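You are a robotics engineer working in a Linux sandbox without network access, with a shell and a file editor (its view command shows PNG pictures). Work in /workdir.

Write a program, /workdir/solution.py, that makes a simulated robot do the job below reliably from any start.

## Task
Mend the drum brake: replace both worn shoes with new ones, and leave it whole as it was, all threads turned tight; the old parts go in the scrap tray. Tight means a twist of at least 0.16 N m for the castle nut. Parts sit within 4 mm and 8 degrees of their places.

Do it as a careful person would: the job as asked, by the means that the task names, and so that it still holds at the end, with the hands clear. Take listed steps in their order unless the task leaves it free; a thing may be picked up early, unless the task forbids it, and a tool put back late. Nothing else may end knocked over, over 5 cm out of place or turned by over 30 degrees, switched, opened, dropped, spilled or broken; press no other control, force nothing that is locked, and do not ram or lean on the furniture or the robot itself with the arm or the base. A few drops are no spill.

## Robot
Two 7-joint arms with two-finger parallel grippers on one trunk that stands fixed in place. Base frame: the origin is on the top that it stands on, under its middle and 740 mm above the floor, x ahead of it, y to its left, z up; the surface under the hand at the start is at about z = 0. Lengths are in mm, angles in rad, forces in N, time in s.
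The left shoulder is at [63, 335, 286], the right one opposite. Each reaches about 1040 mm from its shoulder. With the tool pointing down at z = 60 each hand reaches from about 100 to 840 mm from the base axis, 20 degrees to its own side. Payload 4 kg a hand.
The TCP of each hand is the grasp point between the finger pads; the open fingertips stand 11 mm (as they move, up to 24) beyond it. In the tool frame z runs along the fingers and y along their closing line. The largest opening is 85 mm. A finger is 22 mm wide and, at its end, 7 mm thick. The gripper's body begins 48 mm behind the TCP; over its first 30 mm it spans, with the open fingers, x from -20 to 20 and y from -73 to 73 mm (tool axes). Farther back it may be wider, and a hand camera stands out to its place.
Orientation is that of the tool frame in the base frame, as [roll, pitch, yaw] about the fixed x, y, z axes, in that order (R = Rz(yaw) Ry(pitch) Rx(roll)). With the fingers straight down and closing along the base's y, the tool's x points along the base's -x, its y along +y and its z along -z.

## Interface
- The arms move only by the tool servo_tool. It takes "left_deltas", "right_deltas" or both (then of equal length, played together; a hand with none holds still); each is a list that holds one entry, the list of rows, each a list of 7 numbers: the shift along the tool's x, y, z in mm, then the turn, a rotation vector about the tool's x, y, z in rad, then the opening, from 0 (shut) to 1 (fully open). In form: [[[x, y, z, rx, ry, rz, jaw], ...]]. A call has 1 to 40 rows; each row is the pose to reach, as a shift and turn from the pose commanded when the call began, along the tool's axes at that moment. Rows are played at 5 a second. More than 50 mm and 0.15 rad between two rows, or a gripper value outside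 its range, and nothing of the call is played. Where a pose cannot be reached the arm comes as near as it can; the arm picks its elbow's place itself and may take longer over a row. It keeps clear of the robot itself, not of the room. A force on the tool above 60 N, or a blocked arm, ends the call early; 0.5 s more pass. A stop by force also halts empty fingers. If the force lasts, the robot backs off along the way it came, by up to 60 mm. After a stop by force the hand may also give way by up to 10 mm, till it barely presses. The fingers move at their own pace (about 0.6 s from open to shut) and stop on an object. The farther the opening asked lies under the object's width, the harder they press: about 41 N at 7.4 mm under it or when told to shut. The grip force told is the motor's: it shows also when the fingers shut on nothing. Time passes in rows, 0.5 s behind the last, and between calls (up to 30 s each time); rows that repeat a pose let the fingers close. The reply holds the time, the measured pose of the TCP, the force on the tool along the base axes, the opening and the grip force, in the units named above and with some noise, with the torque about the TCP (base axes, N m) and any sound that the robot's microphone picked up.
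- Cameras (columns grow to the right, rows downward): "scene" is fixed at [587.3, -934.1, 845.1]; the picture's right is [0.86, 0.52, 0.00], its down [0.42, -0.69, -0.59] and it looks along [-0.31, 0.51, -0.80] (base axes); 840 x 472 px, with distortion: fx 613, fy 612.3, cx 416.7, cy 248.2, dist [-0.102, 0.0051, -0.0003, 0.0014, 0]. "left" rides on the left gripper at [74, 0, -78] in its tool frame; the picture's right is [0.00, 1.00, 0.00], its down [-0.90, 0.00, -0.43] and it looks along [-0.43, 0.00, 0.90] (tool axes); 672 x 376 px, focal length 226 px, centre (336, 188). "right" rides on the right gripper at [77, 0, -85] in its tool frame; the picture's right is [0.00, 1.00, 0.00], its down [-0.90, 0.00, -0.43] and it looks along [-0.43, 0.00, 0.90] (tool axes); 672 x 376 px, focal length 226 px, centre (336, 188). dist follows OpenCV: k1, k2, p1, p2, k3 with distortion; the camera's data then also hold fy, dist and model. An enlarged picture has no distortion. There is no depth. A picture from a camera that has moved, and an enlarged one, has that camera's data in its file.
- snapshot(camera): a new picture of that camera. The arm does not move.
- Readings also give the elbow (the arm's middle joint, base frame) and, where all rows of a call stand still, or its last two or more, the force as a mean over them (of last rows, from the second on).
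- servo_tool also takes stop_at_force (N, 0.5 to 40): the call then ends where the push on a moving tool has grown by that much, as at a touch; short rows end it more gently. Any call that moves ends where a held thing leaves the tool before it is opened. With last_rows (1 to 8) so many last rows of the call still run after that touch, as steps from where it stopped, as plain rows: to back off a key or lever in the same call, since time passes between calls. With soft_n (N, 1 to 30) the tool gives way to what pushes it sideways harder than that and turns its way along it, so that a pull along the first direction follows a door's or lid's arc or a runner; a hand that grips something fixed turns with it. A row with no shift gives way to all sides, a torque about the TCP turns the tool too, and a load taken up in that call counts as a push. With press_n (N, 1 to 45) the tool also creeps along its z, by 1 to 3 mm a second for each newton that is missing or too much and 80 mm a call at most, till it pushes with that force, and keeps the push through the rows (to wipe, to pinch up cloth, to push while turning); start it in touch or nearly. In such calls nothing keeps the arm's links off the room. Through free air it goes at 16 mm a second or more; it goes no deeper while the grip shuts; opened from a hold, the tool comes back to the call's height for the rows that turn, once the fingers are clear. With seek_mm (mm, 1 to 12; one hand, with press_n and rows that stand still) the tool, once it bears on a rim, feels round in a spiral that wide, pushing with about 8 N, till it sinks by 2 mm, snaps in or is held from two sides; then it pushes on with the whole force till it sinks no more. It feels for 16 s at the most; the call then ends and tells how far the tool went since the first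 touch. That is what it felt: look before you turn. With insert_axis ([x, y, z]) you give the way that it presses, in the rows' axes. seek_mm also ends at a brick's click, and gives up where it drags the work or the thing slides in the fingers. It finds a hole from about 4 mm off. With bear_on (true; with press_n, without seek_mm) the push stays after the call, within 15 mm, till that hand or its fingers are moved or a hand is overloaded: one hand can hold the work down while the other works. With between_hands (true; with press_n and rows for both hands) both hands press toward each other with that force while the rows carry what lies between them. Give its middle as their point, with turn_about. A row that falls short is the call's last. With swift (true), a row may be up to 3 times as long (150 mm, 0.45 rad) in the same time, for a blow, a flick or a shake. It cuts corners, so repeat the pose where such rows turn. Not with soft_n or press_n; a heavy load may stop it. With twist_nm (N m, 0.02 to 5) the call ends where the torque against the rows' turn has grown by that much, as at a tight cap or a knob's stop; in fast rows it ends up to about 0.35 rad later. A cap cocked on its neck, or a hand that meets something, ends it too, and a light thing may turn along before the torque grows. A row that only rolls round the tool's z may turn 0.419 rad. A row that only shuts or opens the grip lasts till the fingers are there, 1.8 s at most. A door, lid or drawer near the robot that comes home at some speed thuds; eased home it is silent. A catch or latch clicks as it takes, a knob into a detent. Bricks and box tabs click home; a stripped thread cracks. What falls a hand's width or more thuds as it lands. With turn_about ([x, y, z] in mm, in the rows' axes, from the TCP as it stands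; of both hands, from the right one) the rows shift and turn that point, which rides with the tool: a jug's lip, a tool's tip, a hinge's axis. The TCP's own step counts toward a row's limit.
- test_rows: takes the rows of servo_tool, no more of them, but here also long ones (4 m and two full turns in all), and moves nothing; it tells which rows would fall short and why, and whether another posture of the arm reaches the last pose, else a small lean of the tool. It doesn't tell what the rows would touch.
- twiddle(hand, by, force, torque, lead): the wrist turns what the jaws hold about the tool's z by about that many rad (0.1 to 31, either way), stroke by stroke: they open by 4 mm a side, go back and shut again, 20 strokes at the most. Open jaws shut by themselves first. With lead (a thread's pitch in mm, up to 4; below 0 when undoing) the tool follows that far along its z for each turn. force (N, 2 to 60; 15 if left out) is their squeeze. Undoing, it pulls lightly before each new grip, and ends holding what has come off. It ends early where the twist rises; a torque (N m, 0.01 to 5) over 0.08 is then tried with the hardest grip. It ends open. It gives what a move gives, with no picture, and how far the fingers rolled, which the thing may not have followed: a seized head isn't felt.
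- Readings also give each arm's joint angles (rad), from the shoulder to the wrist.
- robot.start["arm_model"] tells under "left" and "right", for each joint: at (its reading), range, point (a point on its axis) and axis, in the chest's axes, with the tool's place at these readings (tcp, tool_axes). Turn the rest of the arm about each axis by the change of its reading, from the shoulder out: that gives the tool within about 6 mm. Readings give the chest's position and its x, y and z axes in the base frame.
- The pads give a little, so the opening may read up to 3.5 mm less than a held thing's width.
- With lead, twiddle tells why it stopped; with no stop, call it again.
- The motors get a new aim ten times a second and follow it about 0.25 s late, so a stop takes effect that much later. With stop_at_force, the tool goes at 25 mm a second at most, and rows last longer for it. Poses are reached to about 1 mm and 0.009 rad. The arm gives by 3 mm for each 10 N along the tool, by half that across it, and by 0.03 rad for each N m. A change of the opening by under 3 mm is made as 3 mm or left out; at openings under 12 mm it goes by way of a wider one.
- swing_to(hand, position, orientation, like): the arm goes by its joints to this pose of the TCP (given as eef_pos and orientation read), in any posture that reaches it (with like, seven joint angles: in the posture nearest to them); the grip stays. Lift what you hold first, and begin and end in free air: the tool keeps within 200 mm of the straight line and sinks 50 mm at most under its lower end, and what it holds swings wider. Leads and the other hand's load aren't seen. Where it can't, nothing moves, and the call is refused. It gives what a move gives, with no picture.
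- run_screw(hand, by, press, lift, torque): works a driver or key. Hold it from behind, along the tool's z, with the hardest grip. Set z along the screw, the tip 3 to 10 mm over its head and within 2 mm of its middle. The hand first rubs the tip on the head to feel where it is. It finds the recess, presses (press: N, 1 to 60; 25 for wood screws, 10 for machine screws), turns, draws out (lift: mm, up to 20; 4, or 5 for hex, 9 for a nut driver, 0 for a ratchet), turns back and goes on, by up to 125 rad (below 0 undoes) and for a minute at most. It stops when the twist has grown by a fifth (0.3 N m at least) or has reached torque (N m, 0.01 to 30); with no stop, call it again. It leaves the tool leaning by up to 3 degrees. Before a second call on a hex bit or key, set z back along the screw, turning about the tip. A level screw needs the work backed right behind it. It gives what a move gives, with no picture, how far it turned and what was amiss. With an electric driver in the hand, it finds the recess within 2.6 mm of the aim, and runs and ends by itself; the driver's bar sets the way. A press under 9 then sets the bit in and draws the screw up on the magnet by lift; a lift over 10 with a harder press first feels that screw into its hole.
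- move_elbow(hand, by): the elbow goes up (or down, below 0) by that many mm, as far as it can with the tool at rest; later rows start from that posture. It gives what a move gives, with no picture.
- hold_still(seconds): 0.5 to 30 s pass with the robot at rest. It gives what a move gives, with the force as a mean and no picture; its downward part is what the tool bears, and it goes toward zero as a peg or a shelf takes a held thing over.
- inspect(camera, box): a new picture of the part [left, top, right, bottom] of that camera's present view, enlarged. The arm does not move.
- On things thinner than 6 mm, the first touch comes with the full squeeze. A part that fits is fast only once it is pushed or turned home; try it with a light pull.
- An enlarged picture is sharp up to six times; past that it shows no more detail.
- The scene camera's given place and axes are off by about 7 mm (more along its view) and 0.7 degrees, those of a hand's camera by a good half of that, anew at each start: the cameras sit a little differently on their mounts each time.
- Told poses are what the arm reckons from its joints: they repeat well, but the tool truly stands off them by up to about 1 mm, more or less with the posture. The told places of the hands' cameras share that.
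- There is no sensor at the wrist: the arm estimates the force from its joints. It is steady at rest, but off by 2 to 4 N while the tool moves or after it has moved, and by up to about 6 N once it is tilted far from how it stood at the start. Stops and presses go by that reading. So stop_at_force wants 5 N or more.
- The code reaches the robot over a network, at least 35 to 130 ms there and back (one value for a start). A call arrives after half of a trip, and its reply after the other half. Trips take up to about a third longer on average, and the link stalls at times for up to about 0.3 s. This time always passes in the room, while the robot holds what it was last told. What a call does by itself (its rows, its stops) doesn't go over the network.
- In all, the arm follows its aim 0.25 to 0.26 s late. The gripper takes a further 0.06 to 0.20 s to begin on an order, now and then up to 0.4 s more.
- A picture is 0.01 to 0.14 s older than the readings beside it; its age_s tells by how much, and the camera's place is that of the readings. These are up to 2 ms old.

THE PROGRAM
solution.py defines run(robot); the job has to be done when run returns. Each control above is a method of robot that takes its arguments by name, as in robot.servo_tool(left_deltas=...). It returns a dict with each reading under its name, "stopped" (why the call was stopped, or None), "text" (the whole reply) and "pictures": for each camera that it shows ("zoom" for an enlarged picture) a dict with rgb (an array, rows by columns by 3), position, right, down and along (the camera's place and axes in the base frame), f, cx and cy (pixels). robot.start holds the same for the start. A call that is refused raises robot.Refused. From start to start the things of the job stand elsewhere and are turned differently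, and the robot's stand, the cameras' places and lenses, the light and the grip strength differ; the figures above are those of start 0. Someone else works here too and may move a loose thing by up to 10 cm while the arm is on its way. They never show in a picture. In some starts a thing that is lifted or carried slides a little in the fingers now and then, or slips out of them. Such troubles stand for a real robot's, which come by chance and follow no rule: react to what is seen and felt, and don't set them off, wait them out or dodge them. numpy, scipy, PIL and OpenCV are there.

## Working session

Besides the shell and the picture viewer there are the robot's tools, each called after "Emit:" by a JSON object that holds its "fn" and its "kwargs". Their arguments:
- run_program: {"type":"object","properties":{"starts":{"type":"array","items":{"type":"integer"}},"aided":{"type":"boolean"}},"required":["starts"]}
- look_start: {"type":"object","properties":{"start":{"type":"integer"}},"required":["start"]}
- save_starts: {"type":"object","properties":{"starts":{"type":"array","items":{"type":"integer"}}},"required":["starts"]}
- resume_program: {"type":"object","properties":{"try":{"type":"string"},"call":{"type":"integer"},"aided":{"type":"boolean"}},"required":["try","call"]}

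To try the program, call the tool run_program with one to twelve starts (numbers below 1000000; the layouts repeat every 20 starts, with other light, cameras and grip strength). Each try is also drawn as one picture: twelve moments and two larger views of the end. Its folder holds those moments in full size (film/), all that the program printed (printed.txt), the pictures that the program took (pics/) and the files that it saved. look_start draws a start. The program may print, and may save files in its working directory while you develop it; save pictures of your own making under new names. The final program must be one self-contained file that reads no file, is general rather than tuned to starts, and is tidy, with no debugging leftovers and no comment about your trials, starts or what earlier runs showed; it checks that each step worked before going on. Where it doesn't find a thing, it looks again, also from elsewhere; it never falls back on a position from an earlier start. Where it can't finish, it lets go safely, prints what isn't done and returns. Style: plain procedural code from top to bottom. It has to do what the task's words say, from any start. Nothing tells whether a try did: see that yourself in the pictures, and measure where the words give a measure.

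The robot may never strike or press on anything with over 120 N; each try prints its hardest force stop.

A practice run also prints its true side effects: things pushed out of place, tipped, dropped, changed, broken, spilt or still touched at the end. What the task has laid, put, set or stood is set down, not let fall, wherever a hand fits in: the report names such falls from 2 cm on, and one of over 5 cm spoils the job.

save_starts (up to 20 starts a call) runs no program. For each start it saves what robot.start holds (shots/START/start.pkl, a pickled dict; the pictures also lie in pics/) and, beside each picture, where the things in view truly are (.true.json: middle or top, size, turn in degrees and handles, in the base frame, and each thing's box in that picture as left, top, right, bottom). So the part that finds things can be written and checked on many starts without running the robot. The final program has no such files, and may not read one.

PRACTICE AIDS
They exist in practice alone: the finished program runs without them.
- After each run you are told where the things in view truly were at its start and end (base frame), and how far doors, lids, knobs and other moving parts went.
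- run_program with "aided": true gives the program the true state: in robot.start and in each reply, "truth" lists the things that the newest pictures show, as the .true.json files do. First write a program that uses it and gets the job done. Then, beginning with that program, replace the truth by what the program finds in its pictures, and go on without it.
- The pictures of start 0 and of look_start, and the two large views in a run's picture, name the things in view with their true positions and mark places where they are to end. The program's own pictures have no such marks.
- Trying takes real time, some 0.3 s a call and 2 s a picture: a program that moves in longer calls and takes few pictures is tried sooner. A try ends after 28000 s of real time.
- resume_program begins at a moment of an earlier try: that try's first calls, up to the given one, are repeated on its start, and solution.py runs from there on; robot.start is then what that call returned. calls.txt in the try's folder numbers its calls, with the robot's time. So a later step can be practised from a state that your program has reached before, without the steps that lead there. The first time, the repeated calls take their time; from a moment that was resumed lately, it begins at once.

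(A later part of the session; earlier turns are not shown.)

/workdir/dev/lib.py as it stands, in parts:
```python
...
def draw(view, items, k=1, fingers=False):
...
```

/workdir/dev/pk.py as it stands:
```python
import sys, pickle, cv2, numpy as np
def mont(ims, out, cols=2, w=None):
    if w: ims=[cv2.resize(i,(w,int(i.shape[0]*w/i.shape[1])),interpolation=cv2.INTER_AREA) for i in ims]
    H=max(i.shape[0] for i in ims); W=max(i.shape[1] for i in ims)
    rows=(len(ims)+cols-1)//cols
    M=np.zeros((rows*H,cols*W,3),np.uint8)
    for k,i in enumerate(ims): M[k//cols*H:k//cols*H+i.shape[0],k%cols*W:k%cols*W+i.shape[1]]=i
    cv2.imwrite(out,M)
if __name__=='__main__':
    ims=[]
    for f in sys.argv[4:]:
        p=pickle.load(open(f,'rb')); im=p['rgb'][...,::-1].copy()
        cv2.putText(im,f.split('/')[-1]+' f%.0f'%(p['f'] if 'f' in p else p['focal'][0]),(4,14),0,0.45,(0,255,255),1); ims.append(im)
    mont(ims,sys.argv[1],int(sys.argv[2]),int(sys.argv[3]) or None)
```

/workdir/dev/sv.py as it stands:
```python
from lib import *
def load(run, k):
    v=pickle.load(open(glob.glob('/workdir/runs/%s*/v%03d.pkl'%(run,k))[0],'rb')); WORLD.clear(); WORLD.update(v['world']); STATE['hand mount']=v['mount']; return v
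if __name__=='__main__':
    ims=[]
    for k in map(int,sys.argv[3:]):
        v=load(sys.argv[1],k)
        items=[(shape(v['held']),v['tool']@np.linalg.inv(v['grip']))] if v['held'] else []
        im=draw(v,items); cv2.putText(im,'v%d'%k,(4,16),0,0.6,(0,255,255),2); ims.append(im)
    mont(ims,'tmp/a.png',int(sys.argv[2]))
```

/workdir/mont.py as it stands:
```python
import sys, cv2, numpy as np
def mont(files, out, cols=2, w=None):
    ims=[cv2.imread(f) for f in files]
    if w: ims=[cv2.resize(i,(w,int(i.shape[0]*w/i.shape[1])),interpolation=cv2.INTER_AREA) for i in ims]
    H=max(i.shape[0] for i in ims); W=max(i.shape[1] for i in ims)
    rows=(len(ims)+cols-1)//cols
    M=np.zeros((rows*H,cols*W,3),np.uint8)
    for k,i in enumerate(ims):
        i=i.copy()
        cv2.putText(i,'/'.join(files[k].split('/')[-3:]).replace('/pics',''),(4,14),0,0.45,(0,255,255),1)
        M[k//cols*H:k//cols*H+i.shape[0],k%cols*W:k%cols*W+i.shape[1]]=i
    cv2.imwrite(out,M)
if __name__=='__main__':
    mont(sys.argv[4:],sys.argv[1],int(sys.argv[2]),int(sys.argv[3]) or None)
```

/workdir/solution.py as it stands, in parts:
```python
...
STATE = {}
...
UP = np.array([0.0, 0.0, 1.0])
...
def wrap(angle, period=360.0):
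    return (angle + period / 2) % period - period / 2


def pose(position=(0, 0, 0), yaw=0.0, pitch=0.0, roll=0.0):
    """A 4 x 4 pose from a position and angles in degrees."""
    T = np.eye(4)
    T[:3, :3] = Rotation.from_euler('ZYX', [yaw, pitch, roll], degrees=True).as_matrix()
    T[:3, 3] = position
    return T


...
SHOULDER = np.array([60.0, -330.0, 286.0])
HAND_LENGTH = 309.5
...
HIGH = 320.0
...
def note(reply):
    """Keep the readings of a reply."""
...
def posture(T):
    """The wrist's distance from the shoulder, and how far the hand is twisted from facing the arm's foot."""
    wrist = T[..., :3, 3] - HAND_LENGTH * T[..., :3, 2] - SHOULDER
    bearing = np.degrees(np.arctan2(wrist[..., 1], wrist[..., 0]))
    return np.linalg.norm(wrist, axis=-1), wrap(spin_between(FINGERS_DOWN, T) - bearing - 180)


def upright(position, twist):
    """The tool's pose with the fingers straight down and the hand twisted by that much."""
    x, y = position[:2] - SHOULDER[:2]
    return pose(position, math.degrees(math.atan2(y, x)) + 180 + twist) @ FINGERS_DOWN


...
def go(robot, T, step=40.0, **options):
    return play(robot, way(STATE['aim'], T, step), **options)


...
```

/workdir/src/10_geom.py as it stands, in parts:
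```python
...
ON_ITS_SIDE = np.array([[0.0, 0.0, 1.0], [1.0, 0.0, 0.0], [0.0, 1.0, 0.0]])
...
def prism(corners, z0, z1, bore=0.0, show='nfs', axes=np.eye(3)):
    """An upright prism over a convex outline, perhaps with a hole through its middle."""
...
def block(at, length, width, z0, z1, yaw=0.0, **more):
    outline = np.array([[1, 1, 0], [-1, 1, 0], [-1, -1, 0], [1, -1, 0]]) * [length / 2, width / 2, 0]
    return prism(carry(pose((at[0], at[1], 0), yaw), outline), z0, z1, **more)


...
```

```bash
cd /workdir
python3 dev/sv.py 023_start42 2 21 23 25 26; head -30 runs/023_start44/calls.txt; python3 - <<'E'
import pickle,numpy as np
s=pickle.load(open('/workdir/shots/0/start.pkl','rb'))
for side in ('right',):
    m=s['arm_model'][side]
    print(m if not isinstance(m,dict) else '\n'.join(f'{k}: {v}' for k,v in m.items()))
import glob
for f in sorted(glob.glob('/workdir/shots/*/start.pkl')):
    s=pickle.load(open(f,'rb')); print(f.split('/')[-2], s['left_eef_pos'], np.degrees(s['left_joint angles']).round(0), s['right_eef_pos'], np.degrees(s['right_joint angles']).round(0))
E
```

```text
1 1.0 s servo_tool
2 2.6 s servo_tool
3 7.8 s servo_tool
4 8.8 s servo_tool
5 13.0 s servo_tool
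6 13.1 s snapshot
7 16.3 s servo_tool
8 16.4 s snapshot
9 19.6 s servo_tool
10 19.7 s snapshot
11 22.9 s servo_tool
12 23.1 s snapshot
13 24.8 s servo_tool
14 26.4 s servo_tool
15 26.6 s inspect
16 29.8 s servo_tool
17 29.9 s inspect
18 33.1 s servo_tool
19 33.2 s inspect
20 36.4 s servo_tool
21 36.5 s inspect
22 61.6 s servo_tool
23 63.1 s servo_tool
24 63.2 s inspect
25 65.6 s servo_tool
26 70.2 s servo_tool
27 71.4 s servo_tool
28 147.4 s twiddle
29 216.8 s twiddle
30 267.8 s twiddle
at: [0.44401, 0.2159, 1.0732, 1.48388, -0.18954, 1.55317, -2.51938]
range: [[-3.05433, 3.05433], [-2.19911, 2.19911], [-3.05433, 3.05433], [0.03491, 2.53073], [-3.05433, 3.05433], [-2.04204, 2.04204], [-3.05433, 3.05433]]
point: [[60.0, -330.0, -128.3], [62.3, -334.9, 0.0], [105.7, -321.3, 205.5], [150.1, -296.8, 409.8], [323.0, -413.2, 405.1], [409.1, -474.8, 403.3], [409.3, -474.7, 235.8]]
axis: [[0.0, 0.0, 1.0], [-0.4296, 0.903, 0.0], [-0.1934, -0.092, -0.9768], [0.57, 0.7998, -0.1882], [-0.8123, 0.583, 0.0171], [0.5831, 0.8124, 0.0001], [-0.0005, 0.0002, 1.0]]
slides: [False, False, False, False, False, False, False]
tcp: [409.4, -474.8, 93.8]
tool_axes: [[-1.0, 0.0003, -0.0005], [0.0003, 1.0, -0.0002], [0.0005, -0.0002, -1.0]]
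0 [543.4, -2.3, 348.2] [ 31.  42. -11.  38.   7. 100. 142.] [409.3, -474.8, 379.6] [  25.   12.   61.   85.  -11.   89. -144.]
1 [459.2, -27.7, 395.1] [ 41.  33.  -2.  45.   1. 102. 138.] [423.6, -532.8, 330.3] [  -6.   15.   31.   86.   -8.   81. -142.]
10 [453.0, -77.0, 353.0] [ 45.  37.  -2.  45.   1.  98. 134.] [358.5, -514.0, 347.1] [  -8.    5.   26.   94.   -2.   81. -145.]
11 [369.8, -72.9, 327.2] [ 55.  27.   5.  67.  -2.  86. 129.] [394.1, -488.2, 400.6] [   5.    8.   36.   82.   -5.   92. -149.]
12 [542.2, -36.2, 309.6] [ 35.  44.  -5.  40.   4.  96. 141.] [345.3, -524.4, 399.6] [ -19.    4.   17.   86.   -1.   91. -144.]
13 [536.6, -84.3, 316.5] [ 41.  51.   2.  25.  -2. 104. 140.] [427.8, -501.3, 357.1] [  11.   15.   48.   84.  -11.   86. -143.]
14 [540.4, -57.7, 283.3] [ 39.  46.  -1.  41.   0.  93. 141.] [398.9, -484.4, 370.1] [   6.    8.   37.   87.   -5.   86. -149.]
15 [459.7, -6.6, 404.5] [ 40.  31.   1.  47.  -1. 102. 140.] [374.9, -538.3, 387.8] [ -13.    9.   25.   83.   -4.   89. -142.]
16 [457.8, -44.6, 374.3] [ 42.  34.  -2.  47.   1.  99. 136.] [396.9, -507.5, 332.8] [  -5.   10.   28.   92.   -5.   80. -147.]
17 [376.2, -2.0, 313.5] [ 48.  21.   3.  80.  -1.  80. 135.] [412.7, -626.3, 325.2] [ -28.   21.   19.   78.   -7.   82. -134.]
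18 [455.6, -60.9, 396.8] [ 44.  37.  -1.  37.   1. 106. 135.] [377.2, -499.8, 399.1] [   1.    6.   35.   84.   -4.   91. -147.]
19 [456.6, -54.4, 364.2] [ 35.  37. -22.  47.  13.  99. 129.] [165.1, -653.8, 313.6] [ -98.    7.  -29.   99.    3.   75. -111.]
2 [455.0, -67.5, 388.8] [ 45.  37.  -1.  38.   1. 104. 135.] [315.7, -333.9, 412.5] [ 82. -23.  53.  96.  18.  98. 151.]
3 [459.0, -32.9, 375.9] [ 41.  33.  -2.  49.   1.  98. 137.] [382.0, -499.8, 340.0] [  -4.    7.   27.   93.   -3.   80. -148.]
4 [539.1, -67.8, 328.1] [ 40.  49.  -0.  27.   0. 104. 140.] [408.9, -476.5, 398.7] [   8.    9.   38.   81.   -6.   91. -151.]
5 [451.8, -83.5, 324.2] [ 46.  37.  -2.  50.   1.  92. 133.] [467.0, -493.6, 352.1] [  12.   21.   51.   79.  -16.   88. -142.]
6 [542.4, -31.8, 317.8] [ 35.  44.  -6.  39.   5.  97. 141.] [366.6, -532.9, 393.0] [ -12.    7.   26.   84.   -3.   90. -143.]
7 [458.8, -32.4, 369.1] [ 43.  32.   3.  50.  -2.  97. 139.] [398.1, -557.8, 314.5] [ -15.   14.   25.   90.   -6.   77. -139.]
8 [459.8, -5.6, 413.4] [ 36.  32.  -9.  45.   5. 104. 137.] [433.7, -452.7, 378.2] [  29.   16.   64.   83.  -14.   90. -145.]
9 [459.1, -36.1, 412.7] [ 41.  35.  -4.  38.   3. 107. 136.] [400.9, -558.1, 369.2] [ -13.   14.   28.   81.   -6.   87. -139.]
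```

View /workdir/tmp/a.png

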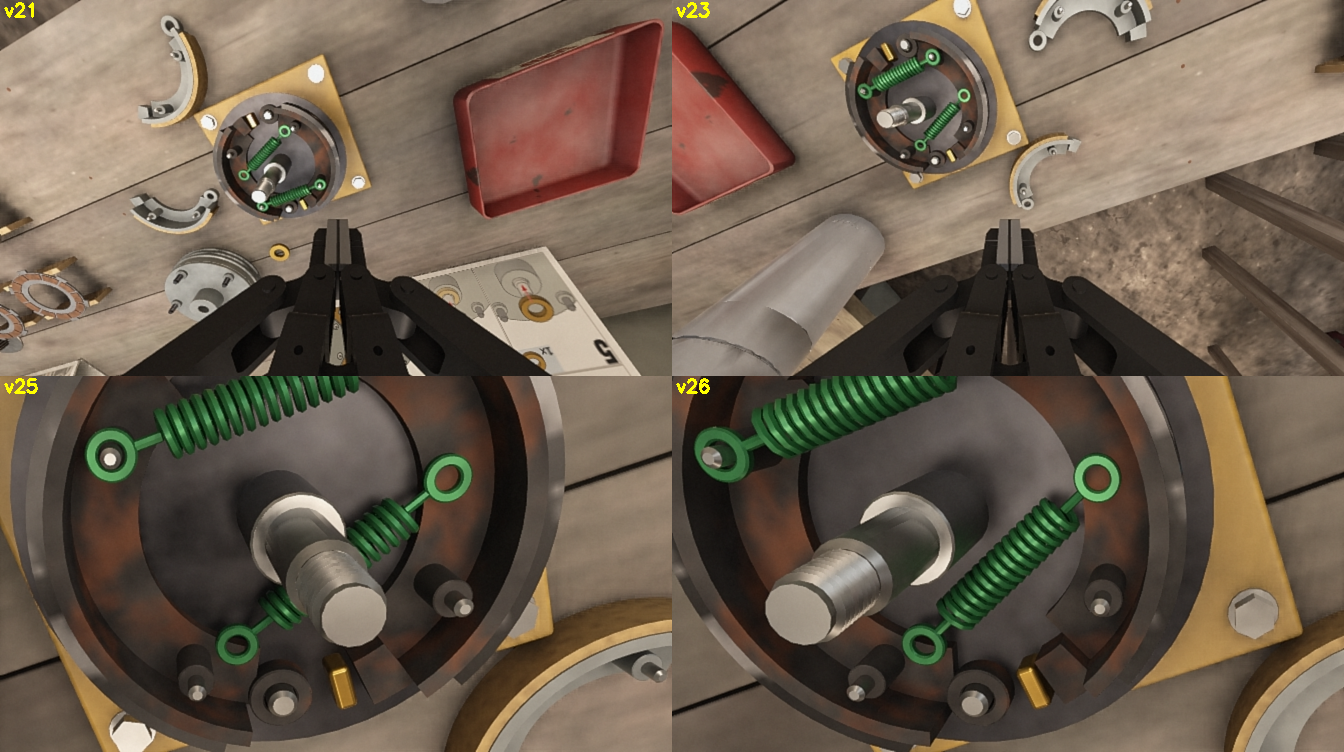

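View /workdir/runs/023_start44/film.png

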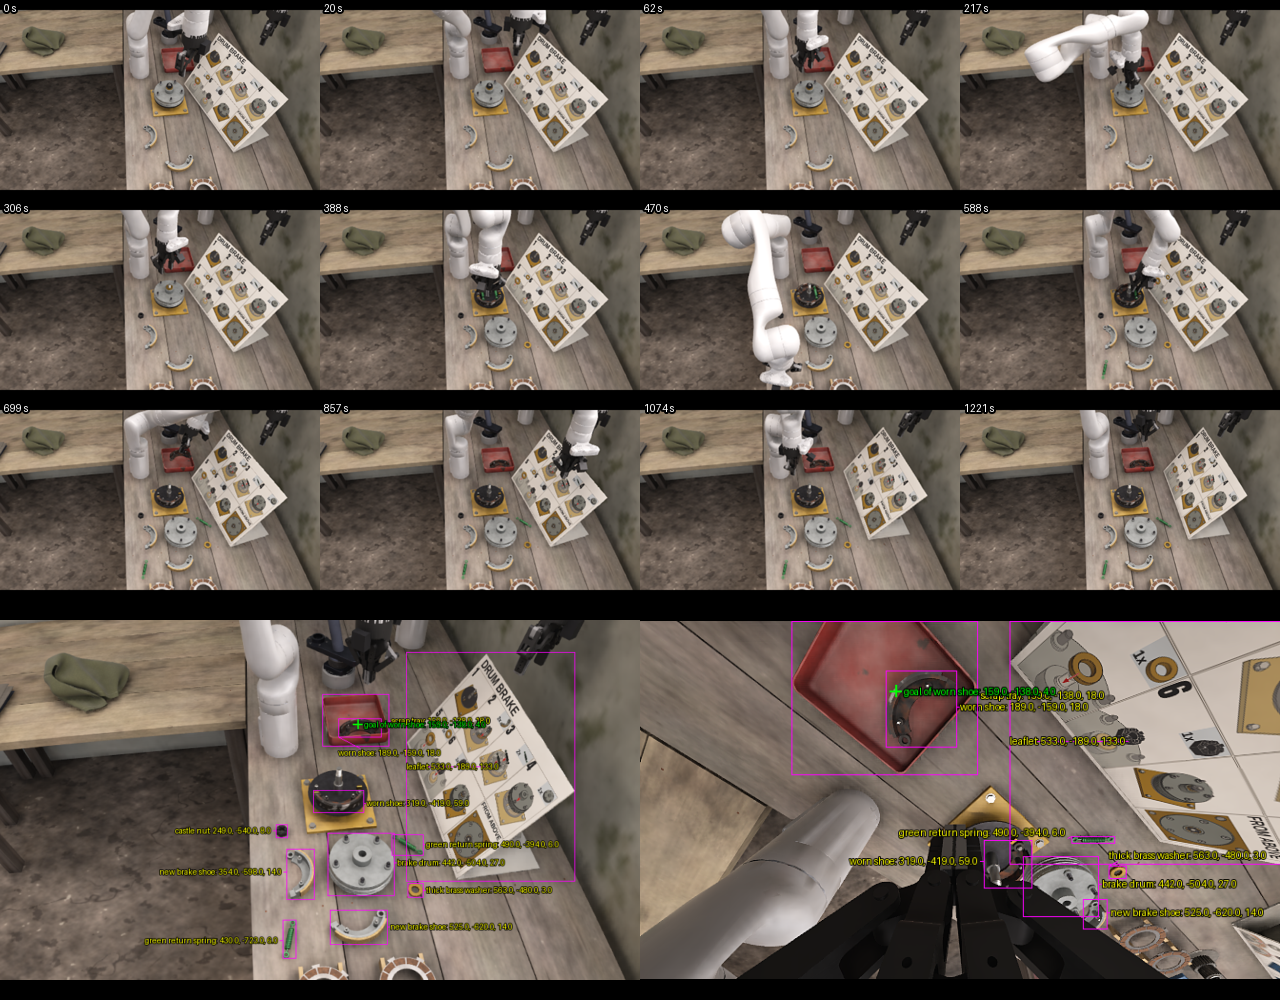

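```bash
cd /workdir; cat > dev/lf.py <<'E'
from lib import *
for run in sys.argv[1:]:
    last=None
    for f in sorted(glob.glob('runs/%s*/v*.pkl'%run)):
        v=pickle.load(open(f,'rb'))
        L=[t for t in v['truth'] if t['name']=='leaflet']
        if L and (last is None or (L[0]['centre'],L[0]['yaw'])!=last):
            last=(L[0]['centre'],L[0]['yaw']); print(f, L[0], v['tool'][:3,3].round(0), 'prev', prev if 'prev' in dir() else '')
        if L: prev=(f[-8:], v['tool'][:3,3].round(0))
E
python3 dev/lf.py 023_start40 023_start44 023_start41 023_start54 | cut -c1-300; python3 - <<'E'
import json,glob
for n in range(20):
    T={}
    for c in ('scene','right','left'):
        for t in json.load(open(f'/workdir/shots/{n}/pics/000_{c}.true.json'))['things']: T[(t['name'],str(t.get('centre')))]=t
    print(n,[(t['centre'],t['size'],t['yaw']) for t in T.values() if t['name']=='leaflet'], sorted({t['name'] for t in T.values()}-{'leaflet','new brake shoe','brake drum','thick brass washer','castle nut','scrap tray'}))
E
```

```text
runs/023_start40/v001.pkl {'name': 'leaflet', 'centre': [519.0, -146.0, 133.0], 'size': [420.0, 193.0, 265.0], 'yaw': -41.0, 'tilt': 0, 'foot_top_z': [0.0, 265.0]} [ 214. -445.  320.] prev 
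runs/023_start40/v017.pkl {'name': 'leaflet', 'centre': [525.0, -137.0, 133.0], 'size': [420.0, 193.0, 265.0], 'yaw': -39.0, 'tilt': 0, 'foot_top_z': [0.0, 265.0]} [ 436. -299.  135.] prev ('v016.pkl', array([ 465., -299.,  100.]))
runs/023_start44/v001.pkl {'name': 'leaflet', 'centre': [519.0, -265.0, 133.0], 'size': [420.0, 193.0, 265.0], 'yaw': -26.0, 'tilt': 0, 'foot_top_z': [0.0, 265.0]} [ 201. -446.  320.] prev ('v069.pkl', array([ 320., -374.,  198.]))
runs/023_start44/v048.pkl {'name': 'leaflet', 'centre': [521.0, -233.0, 133.0], 'size': [420.0, 193.0, 265.0], 'yaw': -34.0, 'tilt': 0, 'foot_top_z': [0.0, 265.0]} [ 173. -188.  219.] prev ('v047.pkl', array([ 268., -348.,  161.]))
runs/023_start44/v069.pkl {'name': 'leaflet', 'centre': [533.0, -189.0, 133.0], 'size': [420.0, 193.0, 265.0], 'yaw': -44.0, 'tilt': 0, 'foot_top_z': [0.0, 265.0]} [346. -42. 204.] prev ('v068.pkl', array([ 523., -372.,  144.]))
runs/023_start41/v002.pkl {'name': 'leaflet', 'centre': [653.0, -310.0, 133.0], 'size': [420.0, 193.0, 265.0], 'yaw': -60.0, 'tilt': 0, 'foot_top_z': [0.0, 265.0]} [ 401. -568.  320.] prev ('v104.pkl', array([ 245., -224.,  138.]))
runs/023_start54/v001.pkl {'name': 'leaflet', 'centre': [622.0, -243.0, 133.0], 'size': [420.0, 193.0, 265.0], 'yaw': -48.0, 'tilt': 0, 'foot_top_z': [0.0, 265.0]} [ 273. -505.  320.] prev ('v130.pkl', array([ 305., -306.,  147.]))
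0 [([519.0, -147.0, 133.0], [420.0, 193.0, 265.0], -41.0)] []
1 [([653.0, -310.0, 133.0], [420.0, 193.0, 265.0], -60.0)] []
2 [([495.0, -94.0, 133.0], [420.0, 193.0, 265.0], -48.0)] []
3 [([585.0, -196.0, 133.0], [420.0, 193.0, 265.0], -42.0)] ['cork friction disc']
4 [([519.0, -265.0, 133.0], [420.0, 193.0, 265.0], -26.0)] []
5 [([520.0, -175.0, 133.0], [420.0, 193.0, 265.0], -54.0)] ['cork friction disc']
6 [([553.0, -177.0, 133.0], [420.0, 193.0, 265.0], -39.0)] ['cork friction disc']
7 [([496.0, -135.0, 133.0], [420.0, 193.0, 265.0], -32.0)] []
8 [([554.0, -230.0, 133.0], [420.0, 193.0, 265.0], -42.0)] []
9 [([429.0, -89.0, 133.0], [420.0, 193.0, 265.0], -40.0)] ['cork friction disc']
10 [([507.0, -121.0, 133.0], [420.0, 193.0, 265.0], -49.0)] []
11 [([535.0, -125.0, 133.0], [420.0, 193.0, 265.0], -42.0)] []
12 [([511.0, -137.0, 133.0], [420.0, 193.0, 265.0], -49.0)] []
13 [([467.0, -119.0, 133.0], [420.0, 193.0, 265.0], -49.0)] ['cork friction disc']
14 [([622.0, -243.0, 133.0], [420.0, 193.0, 265.0], -48.0)] []
15 [([499.0, -137.0, 133.0], [420.0, 193.0, 265.0], -58.0)] []
16 [([644.0, -259.0, 133.0], [420.0, 193.0, 265.0], -49.0)] []
17 [([443.0, -52.0, 133.0], [420.0, 193.0, 265.0], -53.0)] ['cork friction disc']
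18 [([465.0, -113.0, 133.0], [420.0, 193.0, 265.0], -57.0)] []
19 [([473.0, -290.0, 133.0], [420.0, 193.0, 265.0], -49.0)] []
```

```bash
cd /workdir; python3 dev/sv.py 023_start44 2 1 2 3 4
```

```text
(no output)
```

View /workdir/tmp/a.png

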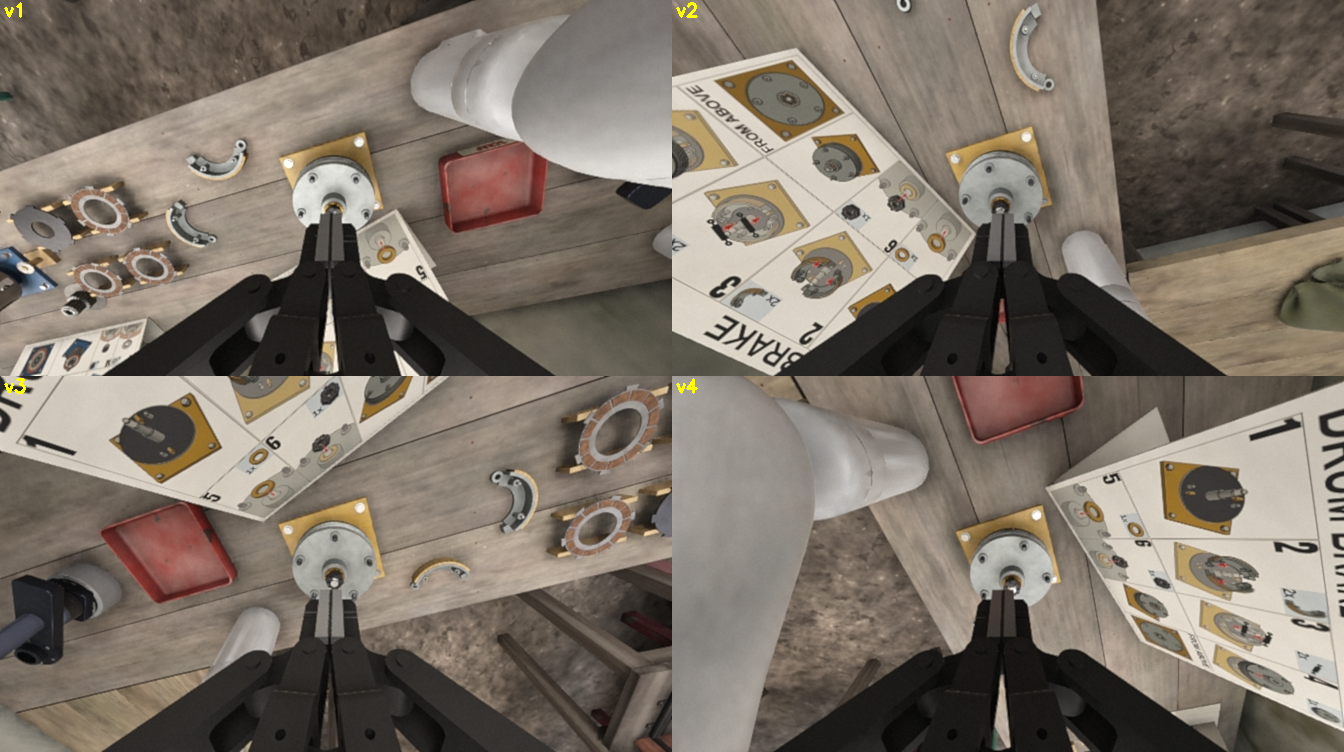

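```bash
cd /workdir; cat > dev/e1.py <<'E'
def J(r, tag):
    j = np.degrees(r['right_joint angles']); w = STATE['tool'][:3, 3] - HAND_LENGTH * STATE['tool'][:3, 2] - SHOULDER
    print(tag, 't', r['clock'], 'j', j.round(0), 'off %.0f' % wrap(j[0] - math.degrees(math.atan2(w[1], w[0]))), 'elbow', np.round(r['right_elbow']), 'tw %.0f' % posture(STATE['tool'])[1], (r['stopped'] or '')[:60], [l[:90] for l in r['text'].split('\n') if not l.startswith(('left_', 'right_', 'clock', 'chest', 'stopped'))])
def run(robot):
    np.set_printoptions(suppress=True, linewidth=220)
    STATE.update({'hand mount': np.eye(4), 'held': None, 'jaw': 0.0}); note(robot.start); STATE['aim'] = STATE['tool']
    last = [robot.start]
    f = robot.servo_tool
    def g(**k):
        last[0] = f(**k); return last[0]
    robot.servo_tool = g
    def G(T, tag):
        go(robot, T); J(last[0], tag)
    def swing():
        T = STATE['aim']; w = T[:3, 3] - SHOULDER; b = math.atan2(w[1], w[0])
        r = note(robot.swing_to(hand='right', position=T[:3, 3].tolist(), orientation=Rotation.from_matrix(T[:3, :3]).as_euler('xyz').tolist(), like=[b, 0, 0, 1.6, 0, 1.5, math.radians(posture(T)[1])]))
        STATE['aim'] = STATE['tool']; J(r, 'swing')
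    J(robot.start, 'start')
    r = robot.swing_to(hand='left', position=[400, 335, 450], orientation=[3.1416, 0, 3.1416], like=[0, 0, 0, 1.6, 0, 1.5, 2.9])
    print('left', r['left_eef_pos'], np.degrees(r['left_joint angles']).round(0), r['clock'])
    c = np.array([297.0, -396, 0])
    G(upright(c + 400 * UP, 0), 'over'); swing()
    for twist in (-135, -45, 45, 135): G(upright(c + HIGH * UP, twist) @ pose((100, 0, 0)), 'wide')
    G(upright(c + HIGH * UP, 135), 'mid')
    for twist, side in ((135, 35), (45, -35), (-45, 35), (-135, -35)): G(upright(c + 200 * UP, twist) @ pose((-10, side, 0)), 'near')
    G(upright(c + 200 * UP, 0), 'back')
    for k in range(2):
        r = note(robot.move_elbow(hand='right', by=200)); J(r, 'elbow')
    for twist in (-135, 135, -135, 135, 0):
        G(upright(c + 200 * UP, twist), 'spin')
    G(upright(np.array([330, -650, 200.]), 0), 'out')
    r = note(robot.move_elbow(hand='right', by=200)); J(r, 'elbow')
    G(upright(np.array([270, -400, 200.]), 100), 'in')
    G(upright(np.array([160, -140, 200.]), 0), 'tray')
    r = note(robot.move_elbow(hand='right', by=200)); J(r, 'elbow')
    G(upright(np.array([270, -400, 400.]), 0), 'up'); swing()
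E
cat src/*.py dev/e1.py > solution.py
```

```text
(no output)
```

Emit:
{"fn": "run_program", "kwargs": {"starts": [44,2], "aided": true}}

```text
start 44: the program ran to its end; ended at 93 s after 31 calls; force stops 0; side effects: none; picture: runs/024_start44/film.png
truly, at the start (base frame, mm): new brake shoe middle [354.0, -598.0, 14.0], turned 43.0 degrees; new brake shoe middle [525.0, -620.0, 14.0], turned -36.0 degrees; brake drum middle [297.0, -396.0, 74.0], turned -45.0 degrees; thick brass washer middle [297.0, -396.0, 104.0], turned -45.0 degrees; castle nut middle [297.0, -396.0, 114.0], turned -45.0 degrees; leaflet middle [519.0, -265.0, 133.0], turned -26.0 degrees; cork friction disc middle [658.0, -665.0, 28.0], turned -22.0 degrees
truly, at the end (base frame, mm): new brake shoe middle [354.0, -598.0, 14.0], turned 43.0 degrees; new brake shoe middle [525.0, -620.0, 14.0], turned -36.0 degrees; brake drum middle [297.0, -396.0, 74.0], turned -45.0 degrees; thick brass washer middle [297.0, -396.0, 104.0], turned -45.0 degrees; castle nut middle [297.0, -396.0, 114.0], turned -45.0 degrees; scrap tray top [159.0, -138.0, 4.0], turned -45.0 degrees; leaflet middle [519.0, -265.0, 133.0], turned -26.0 degrees
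omething, up to 6 N', 'stops so far: 1']
spin t 57.2 j [-21.   0.  -5. 129.   0.  51. 135.] off -6 elbow [  59. -336.  707.] tw 135  ["right joints allow a turn about the tool's z of: [5.411, -0.698]", 'the left forearm leant on something, up to 6 N', 'stops so far: 1']
spin t 65.5 j [ -18.    0.   -2.  129.   -0.   51. -134.] off -2 elbow [  61. -336.  707.] tw -135  ["right joints allow a turn about the tool's z of: [0.698, -5.411]", 'the left forearm leant on something, up to 6 N', 'stops so far: 1']
spin t 73.6 j [-17.   0.  -1. 129.   0.  51. 135.] off -1 elbow [  59. -335.  707.] tw 135  ["right joints allow a turn about the tool's z of: [5.411, -0.698]", 'the left forearm leant on something, up to 6 N', 'stops so far: 1']
spin t 77.8 j [-16.   0.   1. 129.  -0.  51.   1.] off 0 elbow [  60. -336.  707.] tw 0  ["right joints allow a turn about the tool's z of: [2.967, -2.967]", 'the left forearm leant on something, up to 6 N', 'stops so far: 1']
out t 80.2 j [-38.  21.  16. 101.  -7.  58.   7.] off 12 elbow [ 179. -431.  677.] tw 0  ["right joints allow a turn about the tool's z of: [4.189, -4.189]", 'the left forearm leant on something, up to 7 N', 'stops so far: 1']
elbow t 81.1 j [-38.  21.  16. 101.  -7.  58.   7.] off 12 elbow [ 178. -431.  677.] tw 0  ['right hand out of reach, approached as far as the arm can: row 1', 'the left forearm leant on something, up to 7 N', 'stops so far: 1']
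in t 85.3 j [-28.  -3. -10. 132.   0.  51. 100.] off -11 elbow [  36. -323.  706.] tw 99  ["right joints allow a turn about the tool's z of: [4.887, -1.222]", 'the left forearm leant on something, up to 7 N', 'stops so far: 1']
tray t 87.7 j [-23. -14. -70. 131. -16.  55.  26.] off -86 elbow [ -44. -296.  692.] tw -1  ["right joints allow a turn about the tool's z of: [2.094, -2.967]", 'the left forearm leant on something, up to 7 N', 'stops so far: 1']
elbow t 88.8 j [-18. -11. -68. 131. -12.  53.  21.] off -80 elbow [ -23. -313.  698.] tw -0  ['right hand out of reach, approached as far as the arm can: row 1', 'the left forearm leant on something, up to 8 N', 'stops so far: 1']
up t 91.8 j [-40. -13. -15. 100.  -3.  93.   7.] off -21 elbow [ -15. -273.  696.] tw 1  ["right joints allow a turn about the tool's z of: [4.363, -3.142]", 'the left forearm leant on something, up to 8 N', 'stops so far: 1']
swing t 93.2 j [-29. -12.  -7. 100.  -2.  92.   4.] off -11 elbow [ -23. -289.  696.] tw 1  ['the left forearm leant on something, up to 7 N', 'stops so far: 1']

start 2: the program ran to its end; ended at 92 s after 31 calls; force stops 1, the hardest at 67 N; side effects: none; picture: runs/024_start2/film.png
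truly, at the start (base frame, mm): new brake shoe middle [272.0, -531.0, 14.0], turned 80.0 degrees; new brake shoe middle [433.0, -507.0, 14.0], turned 26.0 degrees; brake drum middle [297.0, -396.0, 74.0], turned -45.0 degrees; thick brass washer middle [297.0, -396.0, 104.0], turned -45.0 degrees; castle nut middle [297.0, -396.0, 114.0], turned -45.0 degrees; scrap tray top [159.0, -138.0, 4.0], turned -45.0 degrees; leaflet middle [495.0, -94.0, 133.0], turned -48.0 degrees
truly, at the end (base frame, mm): new brake shoe middle [272.0, -531.0, 14.0], turned 80.0 degrees; new brake shoe middle [433.0, -507.0, 14.0], turned 26.0 degrees; brake drum middle [297.0, -396.0, 74.0], turned -45.0 degrees; thick brass washer middle [297.0, -396.0, 104.0], turned -45.0 degrees; castle nut middle [297.0, -396.0, 114.0], turned -45.0 degrees; scrap tray top [159.0, -138.0, 4.0], turned -45.0 degrees; leaflet middle [495.0, -94.0, 133.0], turned -48.0 degrees
ff -11 elbow [  59. -336.  707.] tw -1  ['right hand out of reach, approached as far as the arm can: row 1', 'stops so far: 1, the hardest at 67 N']
spin t 47.9 j [ -24.    0.   -8.  129.    0.   51. -135.] off -8 elbow [  58. -335.  707.] tw -135  ["right joints allow a turn about the tool's z of: [0.698, -5.411]", 'stops so far: 1, the hardest at 67 N']
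spin t 56.0 j [-22.   0.  -6. 129.  -0.  51. 136.] off -7 elbow [  59. -336.  707.] tw 135  ["right joints allow a turn about the tool's z of: [5.411, -0.698]", 'stops so far: 1, the hardest at 67 N']
spin t 64.1 j [ -19.    0.   -3.  129.   -0.   51. -134.] off -3 elbow [  60. -336.  707.] tw -135  ["right joints allow a turn about the tool's z of: [0.698, -5.411]", 'stops so far: 1, the hardest at 67 N']
spin t 72.3 j [-18.   0.  -2. 129.   0.  51. 135.] off -2 elbow [  58. -335.  707.] tw 135  ["right joints allow a turn about the tool's z of: [5.411, -0.698]", 'stops so far: 1, the hardest at 67 N']
spin t 76.4 j [-16.   0.  -0. 129.   0.  52.   0.] off -1 elbow [  60. -336.  707.] tw 0  ["right joints allow a turn about the tool's z of: [2.967, -2.967]", 'stops so far: 1, the hardest at 67 N']
out t 78.7 j [-40.  21.  14. 101.  -6.  58.   7.] off 10 elbow [ 176. -433.  677.] tw 0  ["right joints allow a turn about the tool's z of: [4.189, -4.189]", 'stops so far: 1, the hardest at 67 N']
elbow t 79.6 j [-40.  21.  14. 101.  -6.  58.   7.] off 10 elbow [ 176. -433.  677.] tw 0  ['right hand out of reach, approached as far as the arm can: row 1', 'stops so far: 1, the hardest at 67 N']
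in t 83.7 j [-30.  -3. -11. 131.  -0.  51. 101.] off -12 elbow [  37. -323.  706.] tw 100  ["right joints allow a turn about the tool's z of: [4.887, -1.222]", 'stops so far: 1, the hardest at 67 N']
tray t 86.1 j [-27. -17. -70. 131. -19.  56.  30.] off -89 elbow [ -58. -282.  687.] tw -0  ["right joints allow a turn about the tool's z of: [1.92, -2.967]", 'stops so far: 1, the hardest at 67 N']
elbow t 87.6 j [ -8.  -7. -62. 131.  -8.  52.  14.] off -70 elbow [   0. -330.  702.] tw 0  ['right hand out of reach, approached as far as the arm can: row 1', 'stops so far: 1, the hardest at 67 N']
up t 90.6 j [-34. -13. -11. 100.  -2.  92.   5.] off -15 elbow [ -21. -282.  696.] tw -0  ["right joints allow a turn about the tool's z of: [4.363, -3.142]", 'stops so far: 1, the hardest at 67 N']
swing t 91.5 j [-29. -13.  -7. 100.  -2.  92.   3.] off -10 elbow [ -24. -290.  696.] tw -0  ['stops so far: 1, the hardest at 67 N']
```

```bash
cd /workdir; head -18 runs/024_start44/printed.txt | cut -c1-200; head -18 runs/024_start2/printed.txt | cut -c1-130; python3 mont.py tmp/a.png 2 840 runs/024_start44/film/$(ls runs/024_start44/film | head -1) runs/024_start44/film/$(ls runs/024_start44/film | sed -n 3p) shots/4/pics/000_left.png shots/11/pics/000_left.png; ls runs/024_start44/film
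```

```text
start t 0.0 j [  47.   22.   88.   99.  -22.   81. -135.] off 64 elbow [ 180. -220.  674.] tw -163  []
left [546.5, -24.6, 293.0] [ 34.  43.  -3.  45.   1.  92. 143.] 1.4
over t 7.0 j [ 83. -34.  51.  99.  27. 103. -47.] off 98 elbow [  41. -561.  637.] tw -0  ["right joints allow a turn about the tool's z of: [2.793, -4.189]", 'the left forearm leant on something, up 
swing t 12.4 j [-21.  -9.  -4.  98.  -1.  92.   2.] off -6 elbow [  -5. -310.  701.] tw 1  ['the left forearm leant on something, up to 7 N', 'stops so far: 1']
wide t 16.6 j [ -53.  -17.  -11.  117.   -3.   79. -108.] off -16 elbow [ -18. -237.  689.] tw -114  ["right joints allow a turn about the tool's z of: [2.793, -6.283]", 'the left forearm leant on som
wide t 19.8 j [-38.   3. -10. 101.   1.  76. -33.] off -10 elbow [  73. -347.  706.] tw -33  ["right joints allow a turn about the tool's z of: [2.443, -3.665]", 'the left forearm leant on something, 
wide t 23.0 j [-25.   3. -23. 101.   2.  76.  31.] off -22 elbow [  79. -345.  706.] tw 32  ["right joints allow a turn about the tool's z of: [3.491, -2.443]", 'the left forearm leant on something, u
wide t 26.2 j [-18. -17. -16. 117.  -5.  79. 123.] off -25 elbow [ -63. -295.  687.] tw 113  ["right joints allow a turn about the tool's z of: [6.283, -1.047]", 'the left forearm leant on something, 
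mid t 27.6 j [-21.  -8.  -4. 111.  -1.  76. 137.] off -6 elbow [   3. -313.  702.] tw 135  ["right joints allow a turn about the tool's z of: [5.585, -0.698]", 'the left forearm leant on something, up
near t 29.2 j [-18.   5.  -7. 124.   1.  52. 131.] off -7 elbow [  90. -346.  705.] tw 131  ["right joints allow a turn about the tool's z of: [5.411, -0.698]", 'the left forearm leant on something, u
near t 32.4 j [-17.  -4.  -6. 133.  -1.  51.  42.] off -6 elbow [  29. -326.  705.] tw 41  ["right joints allow a turn about the tool's z of: [3.84, -2.269]", 'the left forearm leant on something, up 
near t 35.6 j [-26.  -4.  -5. 133.  -0.  52. -39.] off -6 elbow [  31. -322.  706.] tw -40  ["right joints allow a turn about the tool's z of: [2.443, -3.665]", 'the left forearm leant on something, u
near t 38.8 j [ -23.    5.   -4.  124.    0.   52. -131.] off -4 elbow [  89. -349.  705.] tw -131  ["right joints allow a turn about the tool's z of: [0.698, -5.411]", 'the left forearm leant on some
back t 43.0 j [-25.   1. -10. 128.   1.  51.  -1.] off -10 elbow [  60. -336.  707.] tw -1  ["right joints allow a turn about the tool's z of: [2.967, -2.967]", 'the left forearm leant on something, u
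elbow t 43.9 j [-25.   1. -10. 128.   1.  51.  -1.] off -10 elbow [  60. -336.  707.] tw -1  ['right hand out of reach, approached as far as the arm can: row 1', 'the left forearm leant on something, 
elbow t 44.8 j [-25.   1. -10. 128.   1.  51.  -1.] off -10 elbow [  60. -336.  707.] tw -1  ['right hand out of reach, approached as far as the arm can: row 1', 'the left forearm leant on something, 
spin t 49.0 j [ -23.    0.   -7.  128.    0.   51. -135.] off -7 elbow [  59. -336.  707.] tw -135  ["right joints allow a turn about the tool's z of: [0.698, -5.411]", 'the left forearm leant on some
spin t 57.2 j [-21.   0.  -5. 129.   0.  51. 135.] off -6 elbow [  59. -336.  707.] tw 135  ["right joints allow a turn about the tool's z of: [5.411, -0.698]", 'the left forearm leant on something, u
start t 0.0 j [ 82. -23.  53.  96.  18.  98. 151.] off 83 elbow [  46. -488.  675.] tw -179  []
left [475.9, 71.1, 412.5] [ 26.  31. -17.  47.  10. 108. 146.] 2.5
over t 8.8 j [ 23. -12.  30.  99.   6.  92.  -9.] off 39 elbow [ -17. -370.  698.] tw 1  ["right joints allow a turn about the too
swing t 11.6 j [-22.  -9.  -5.  98.  -1.  92.   2.] off -6 elbow [  -5. -309.  701.] tw 1  ['stops so far: 1, the hardest at 67 N'
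wide t 15.9 j [ -51.  -17.   -9.  117.   -3.   79. -108.] off -14 elbow [ -21. -239.  689.] tw -114  ["right joints allow a turn a
wide t 19.1 j [-37.   3.  -8. 101.   0.  76. -33.] off -8 elbow [  74. -347.  706.] tw -32  ["right joints allow a turn about the 
wide t 22.3 j [-23.   3. -22. 101.   1.  76.  31.] off -21 elbow [  78. -344.  706.] tw 32  ["right joints allow a turn about the 
wide t 25.4 j [-19. -17. -17. 117.  -5.  80. 123.] off -26 elbow [ -60. -294.  688.] tw 113  ["right joints allow a turn about the
mid t 26.8 j [-23.  -8.  -6. 111.  -1.  77. 136.] off -7 elbow [   3. -312.  702.] tw 135  ["right joints allow a turn about the t
near t 28.4 j [-20.   5.  -8. 124.   1.  51. 131.] off -8 elbow [  90. -346.  705.] tw 131  ["right joints allow a turn about the 
near t 31.5 j [-19.  -4.  -7. 133.  -1.  51.  42.] off -8 elbow [  30. -326.  706.] tw 40  ["right joints allow a turn about the t
near t 34.7 j [-28.  -4.  -6. 133.  -1.  51. -39.] off -7 elbow [  30. -320.  705.] tw -40  ["right joints allow a turn about the 
near t 37.8 j [ -25.    5.   -6.  124.    1.   52. -132.] off -6 elbow [  89. -349.  705.] tw -132  ["right joints allow a turn ab
back t 42.0 j [-26.   0. -11. 128.   0.  51.  -1.] off -11 elbow [  59. -336.  707.] tw -0  ["right joints allow a turn about the 
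elbow t 42.9 j [-26.   0. -11. 128.   0.  51.  -1.] off -11 elbow [  59. -336.  707.] tw -1  ['right hand out of reach, approached
elbow t 43.7 j [-26.   0. -11. 128.   0.  51.  -1.] off -11 elbow [  59. -336.  707.] tw -1  ['right hand out of reach, approached
spin t 47.9 j [ -24.    0.   -8.  129.    0.   51. -135.] off -8 elbow [  58. -335.  707.] tw -135  ["right joints allow a turn ab
spin t 56.0 j [-22.   0.  -6. 129.  -0.  51. 136.] off -7 elbow [  59. -336.  707.] tw 135  ["right joints allow a turn about the 
00_0s.png
01_6s.png
02_20s.png
03_26s.png
04_32s.png
05_44s.png
06_49s.png
07_65s.png
08_74s.png
09_80s.png
10_92s.png
11_93s.png
```

View /workdir/tmp/a.png

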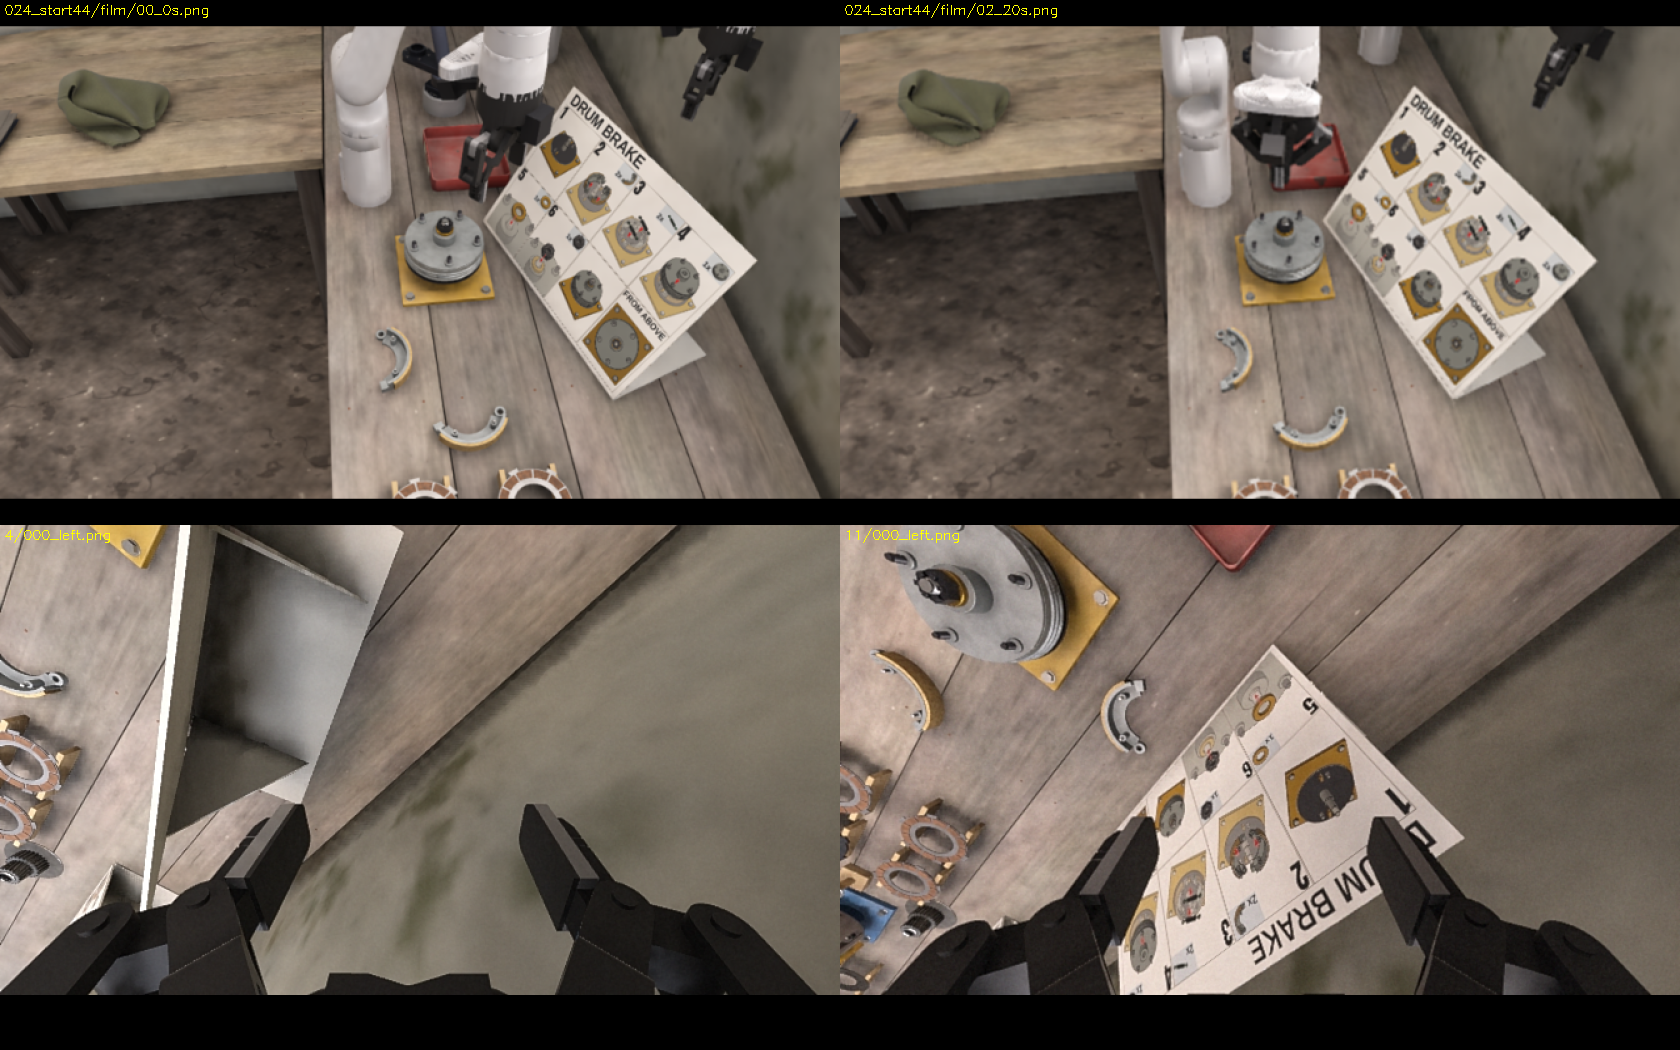

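```bash
cd /workdir
cat > dev/lf2.py <<'E'
from sv import *
def LEAF(y0,y1,h,back,t=5):
    return [prism([(y0,0),(y1,h),(y1+t*0.9,h-t*0.45),(y0+t,0)],-210,210,axes=ON_ITS_SIDE), block((0,(y0+back)/2+3),420,back-y0-6,0,4,show='')]
if __name__=='__main__':
    ims=[]
    for run,ks in (('023_start44',(2,3,4)),('023_start40',(2,3,4))):
        for k in ks:
            v=load(run,9); m=v['mount']; v=load(run,k); STATE['hand mount']=m
            t=[t for t in v['truth'] if t['name']=='leaflet'][0]
            T=pose((*t['centre'][:2],0),t['yaw'])
            ims.append(draw(v,[(LEAF(*map(float,sys.argv[1:5])),T)]))
    mont(ims,'tmp/a.png',2)
E
python3 dev/lf2.py -96.5 40 265 96.5
```

```text
(no output)
```

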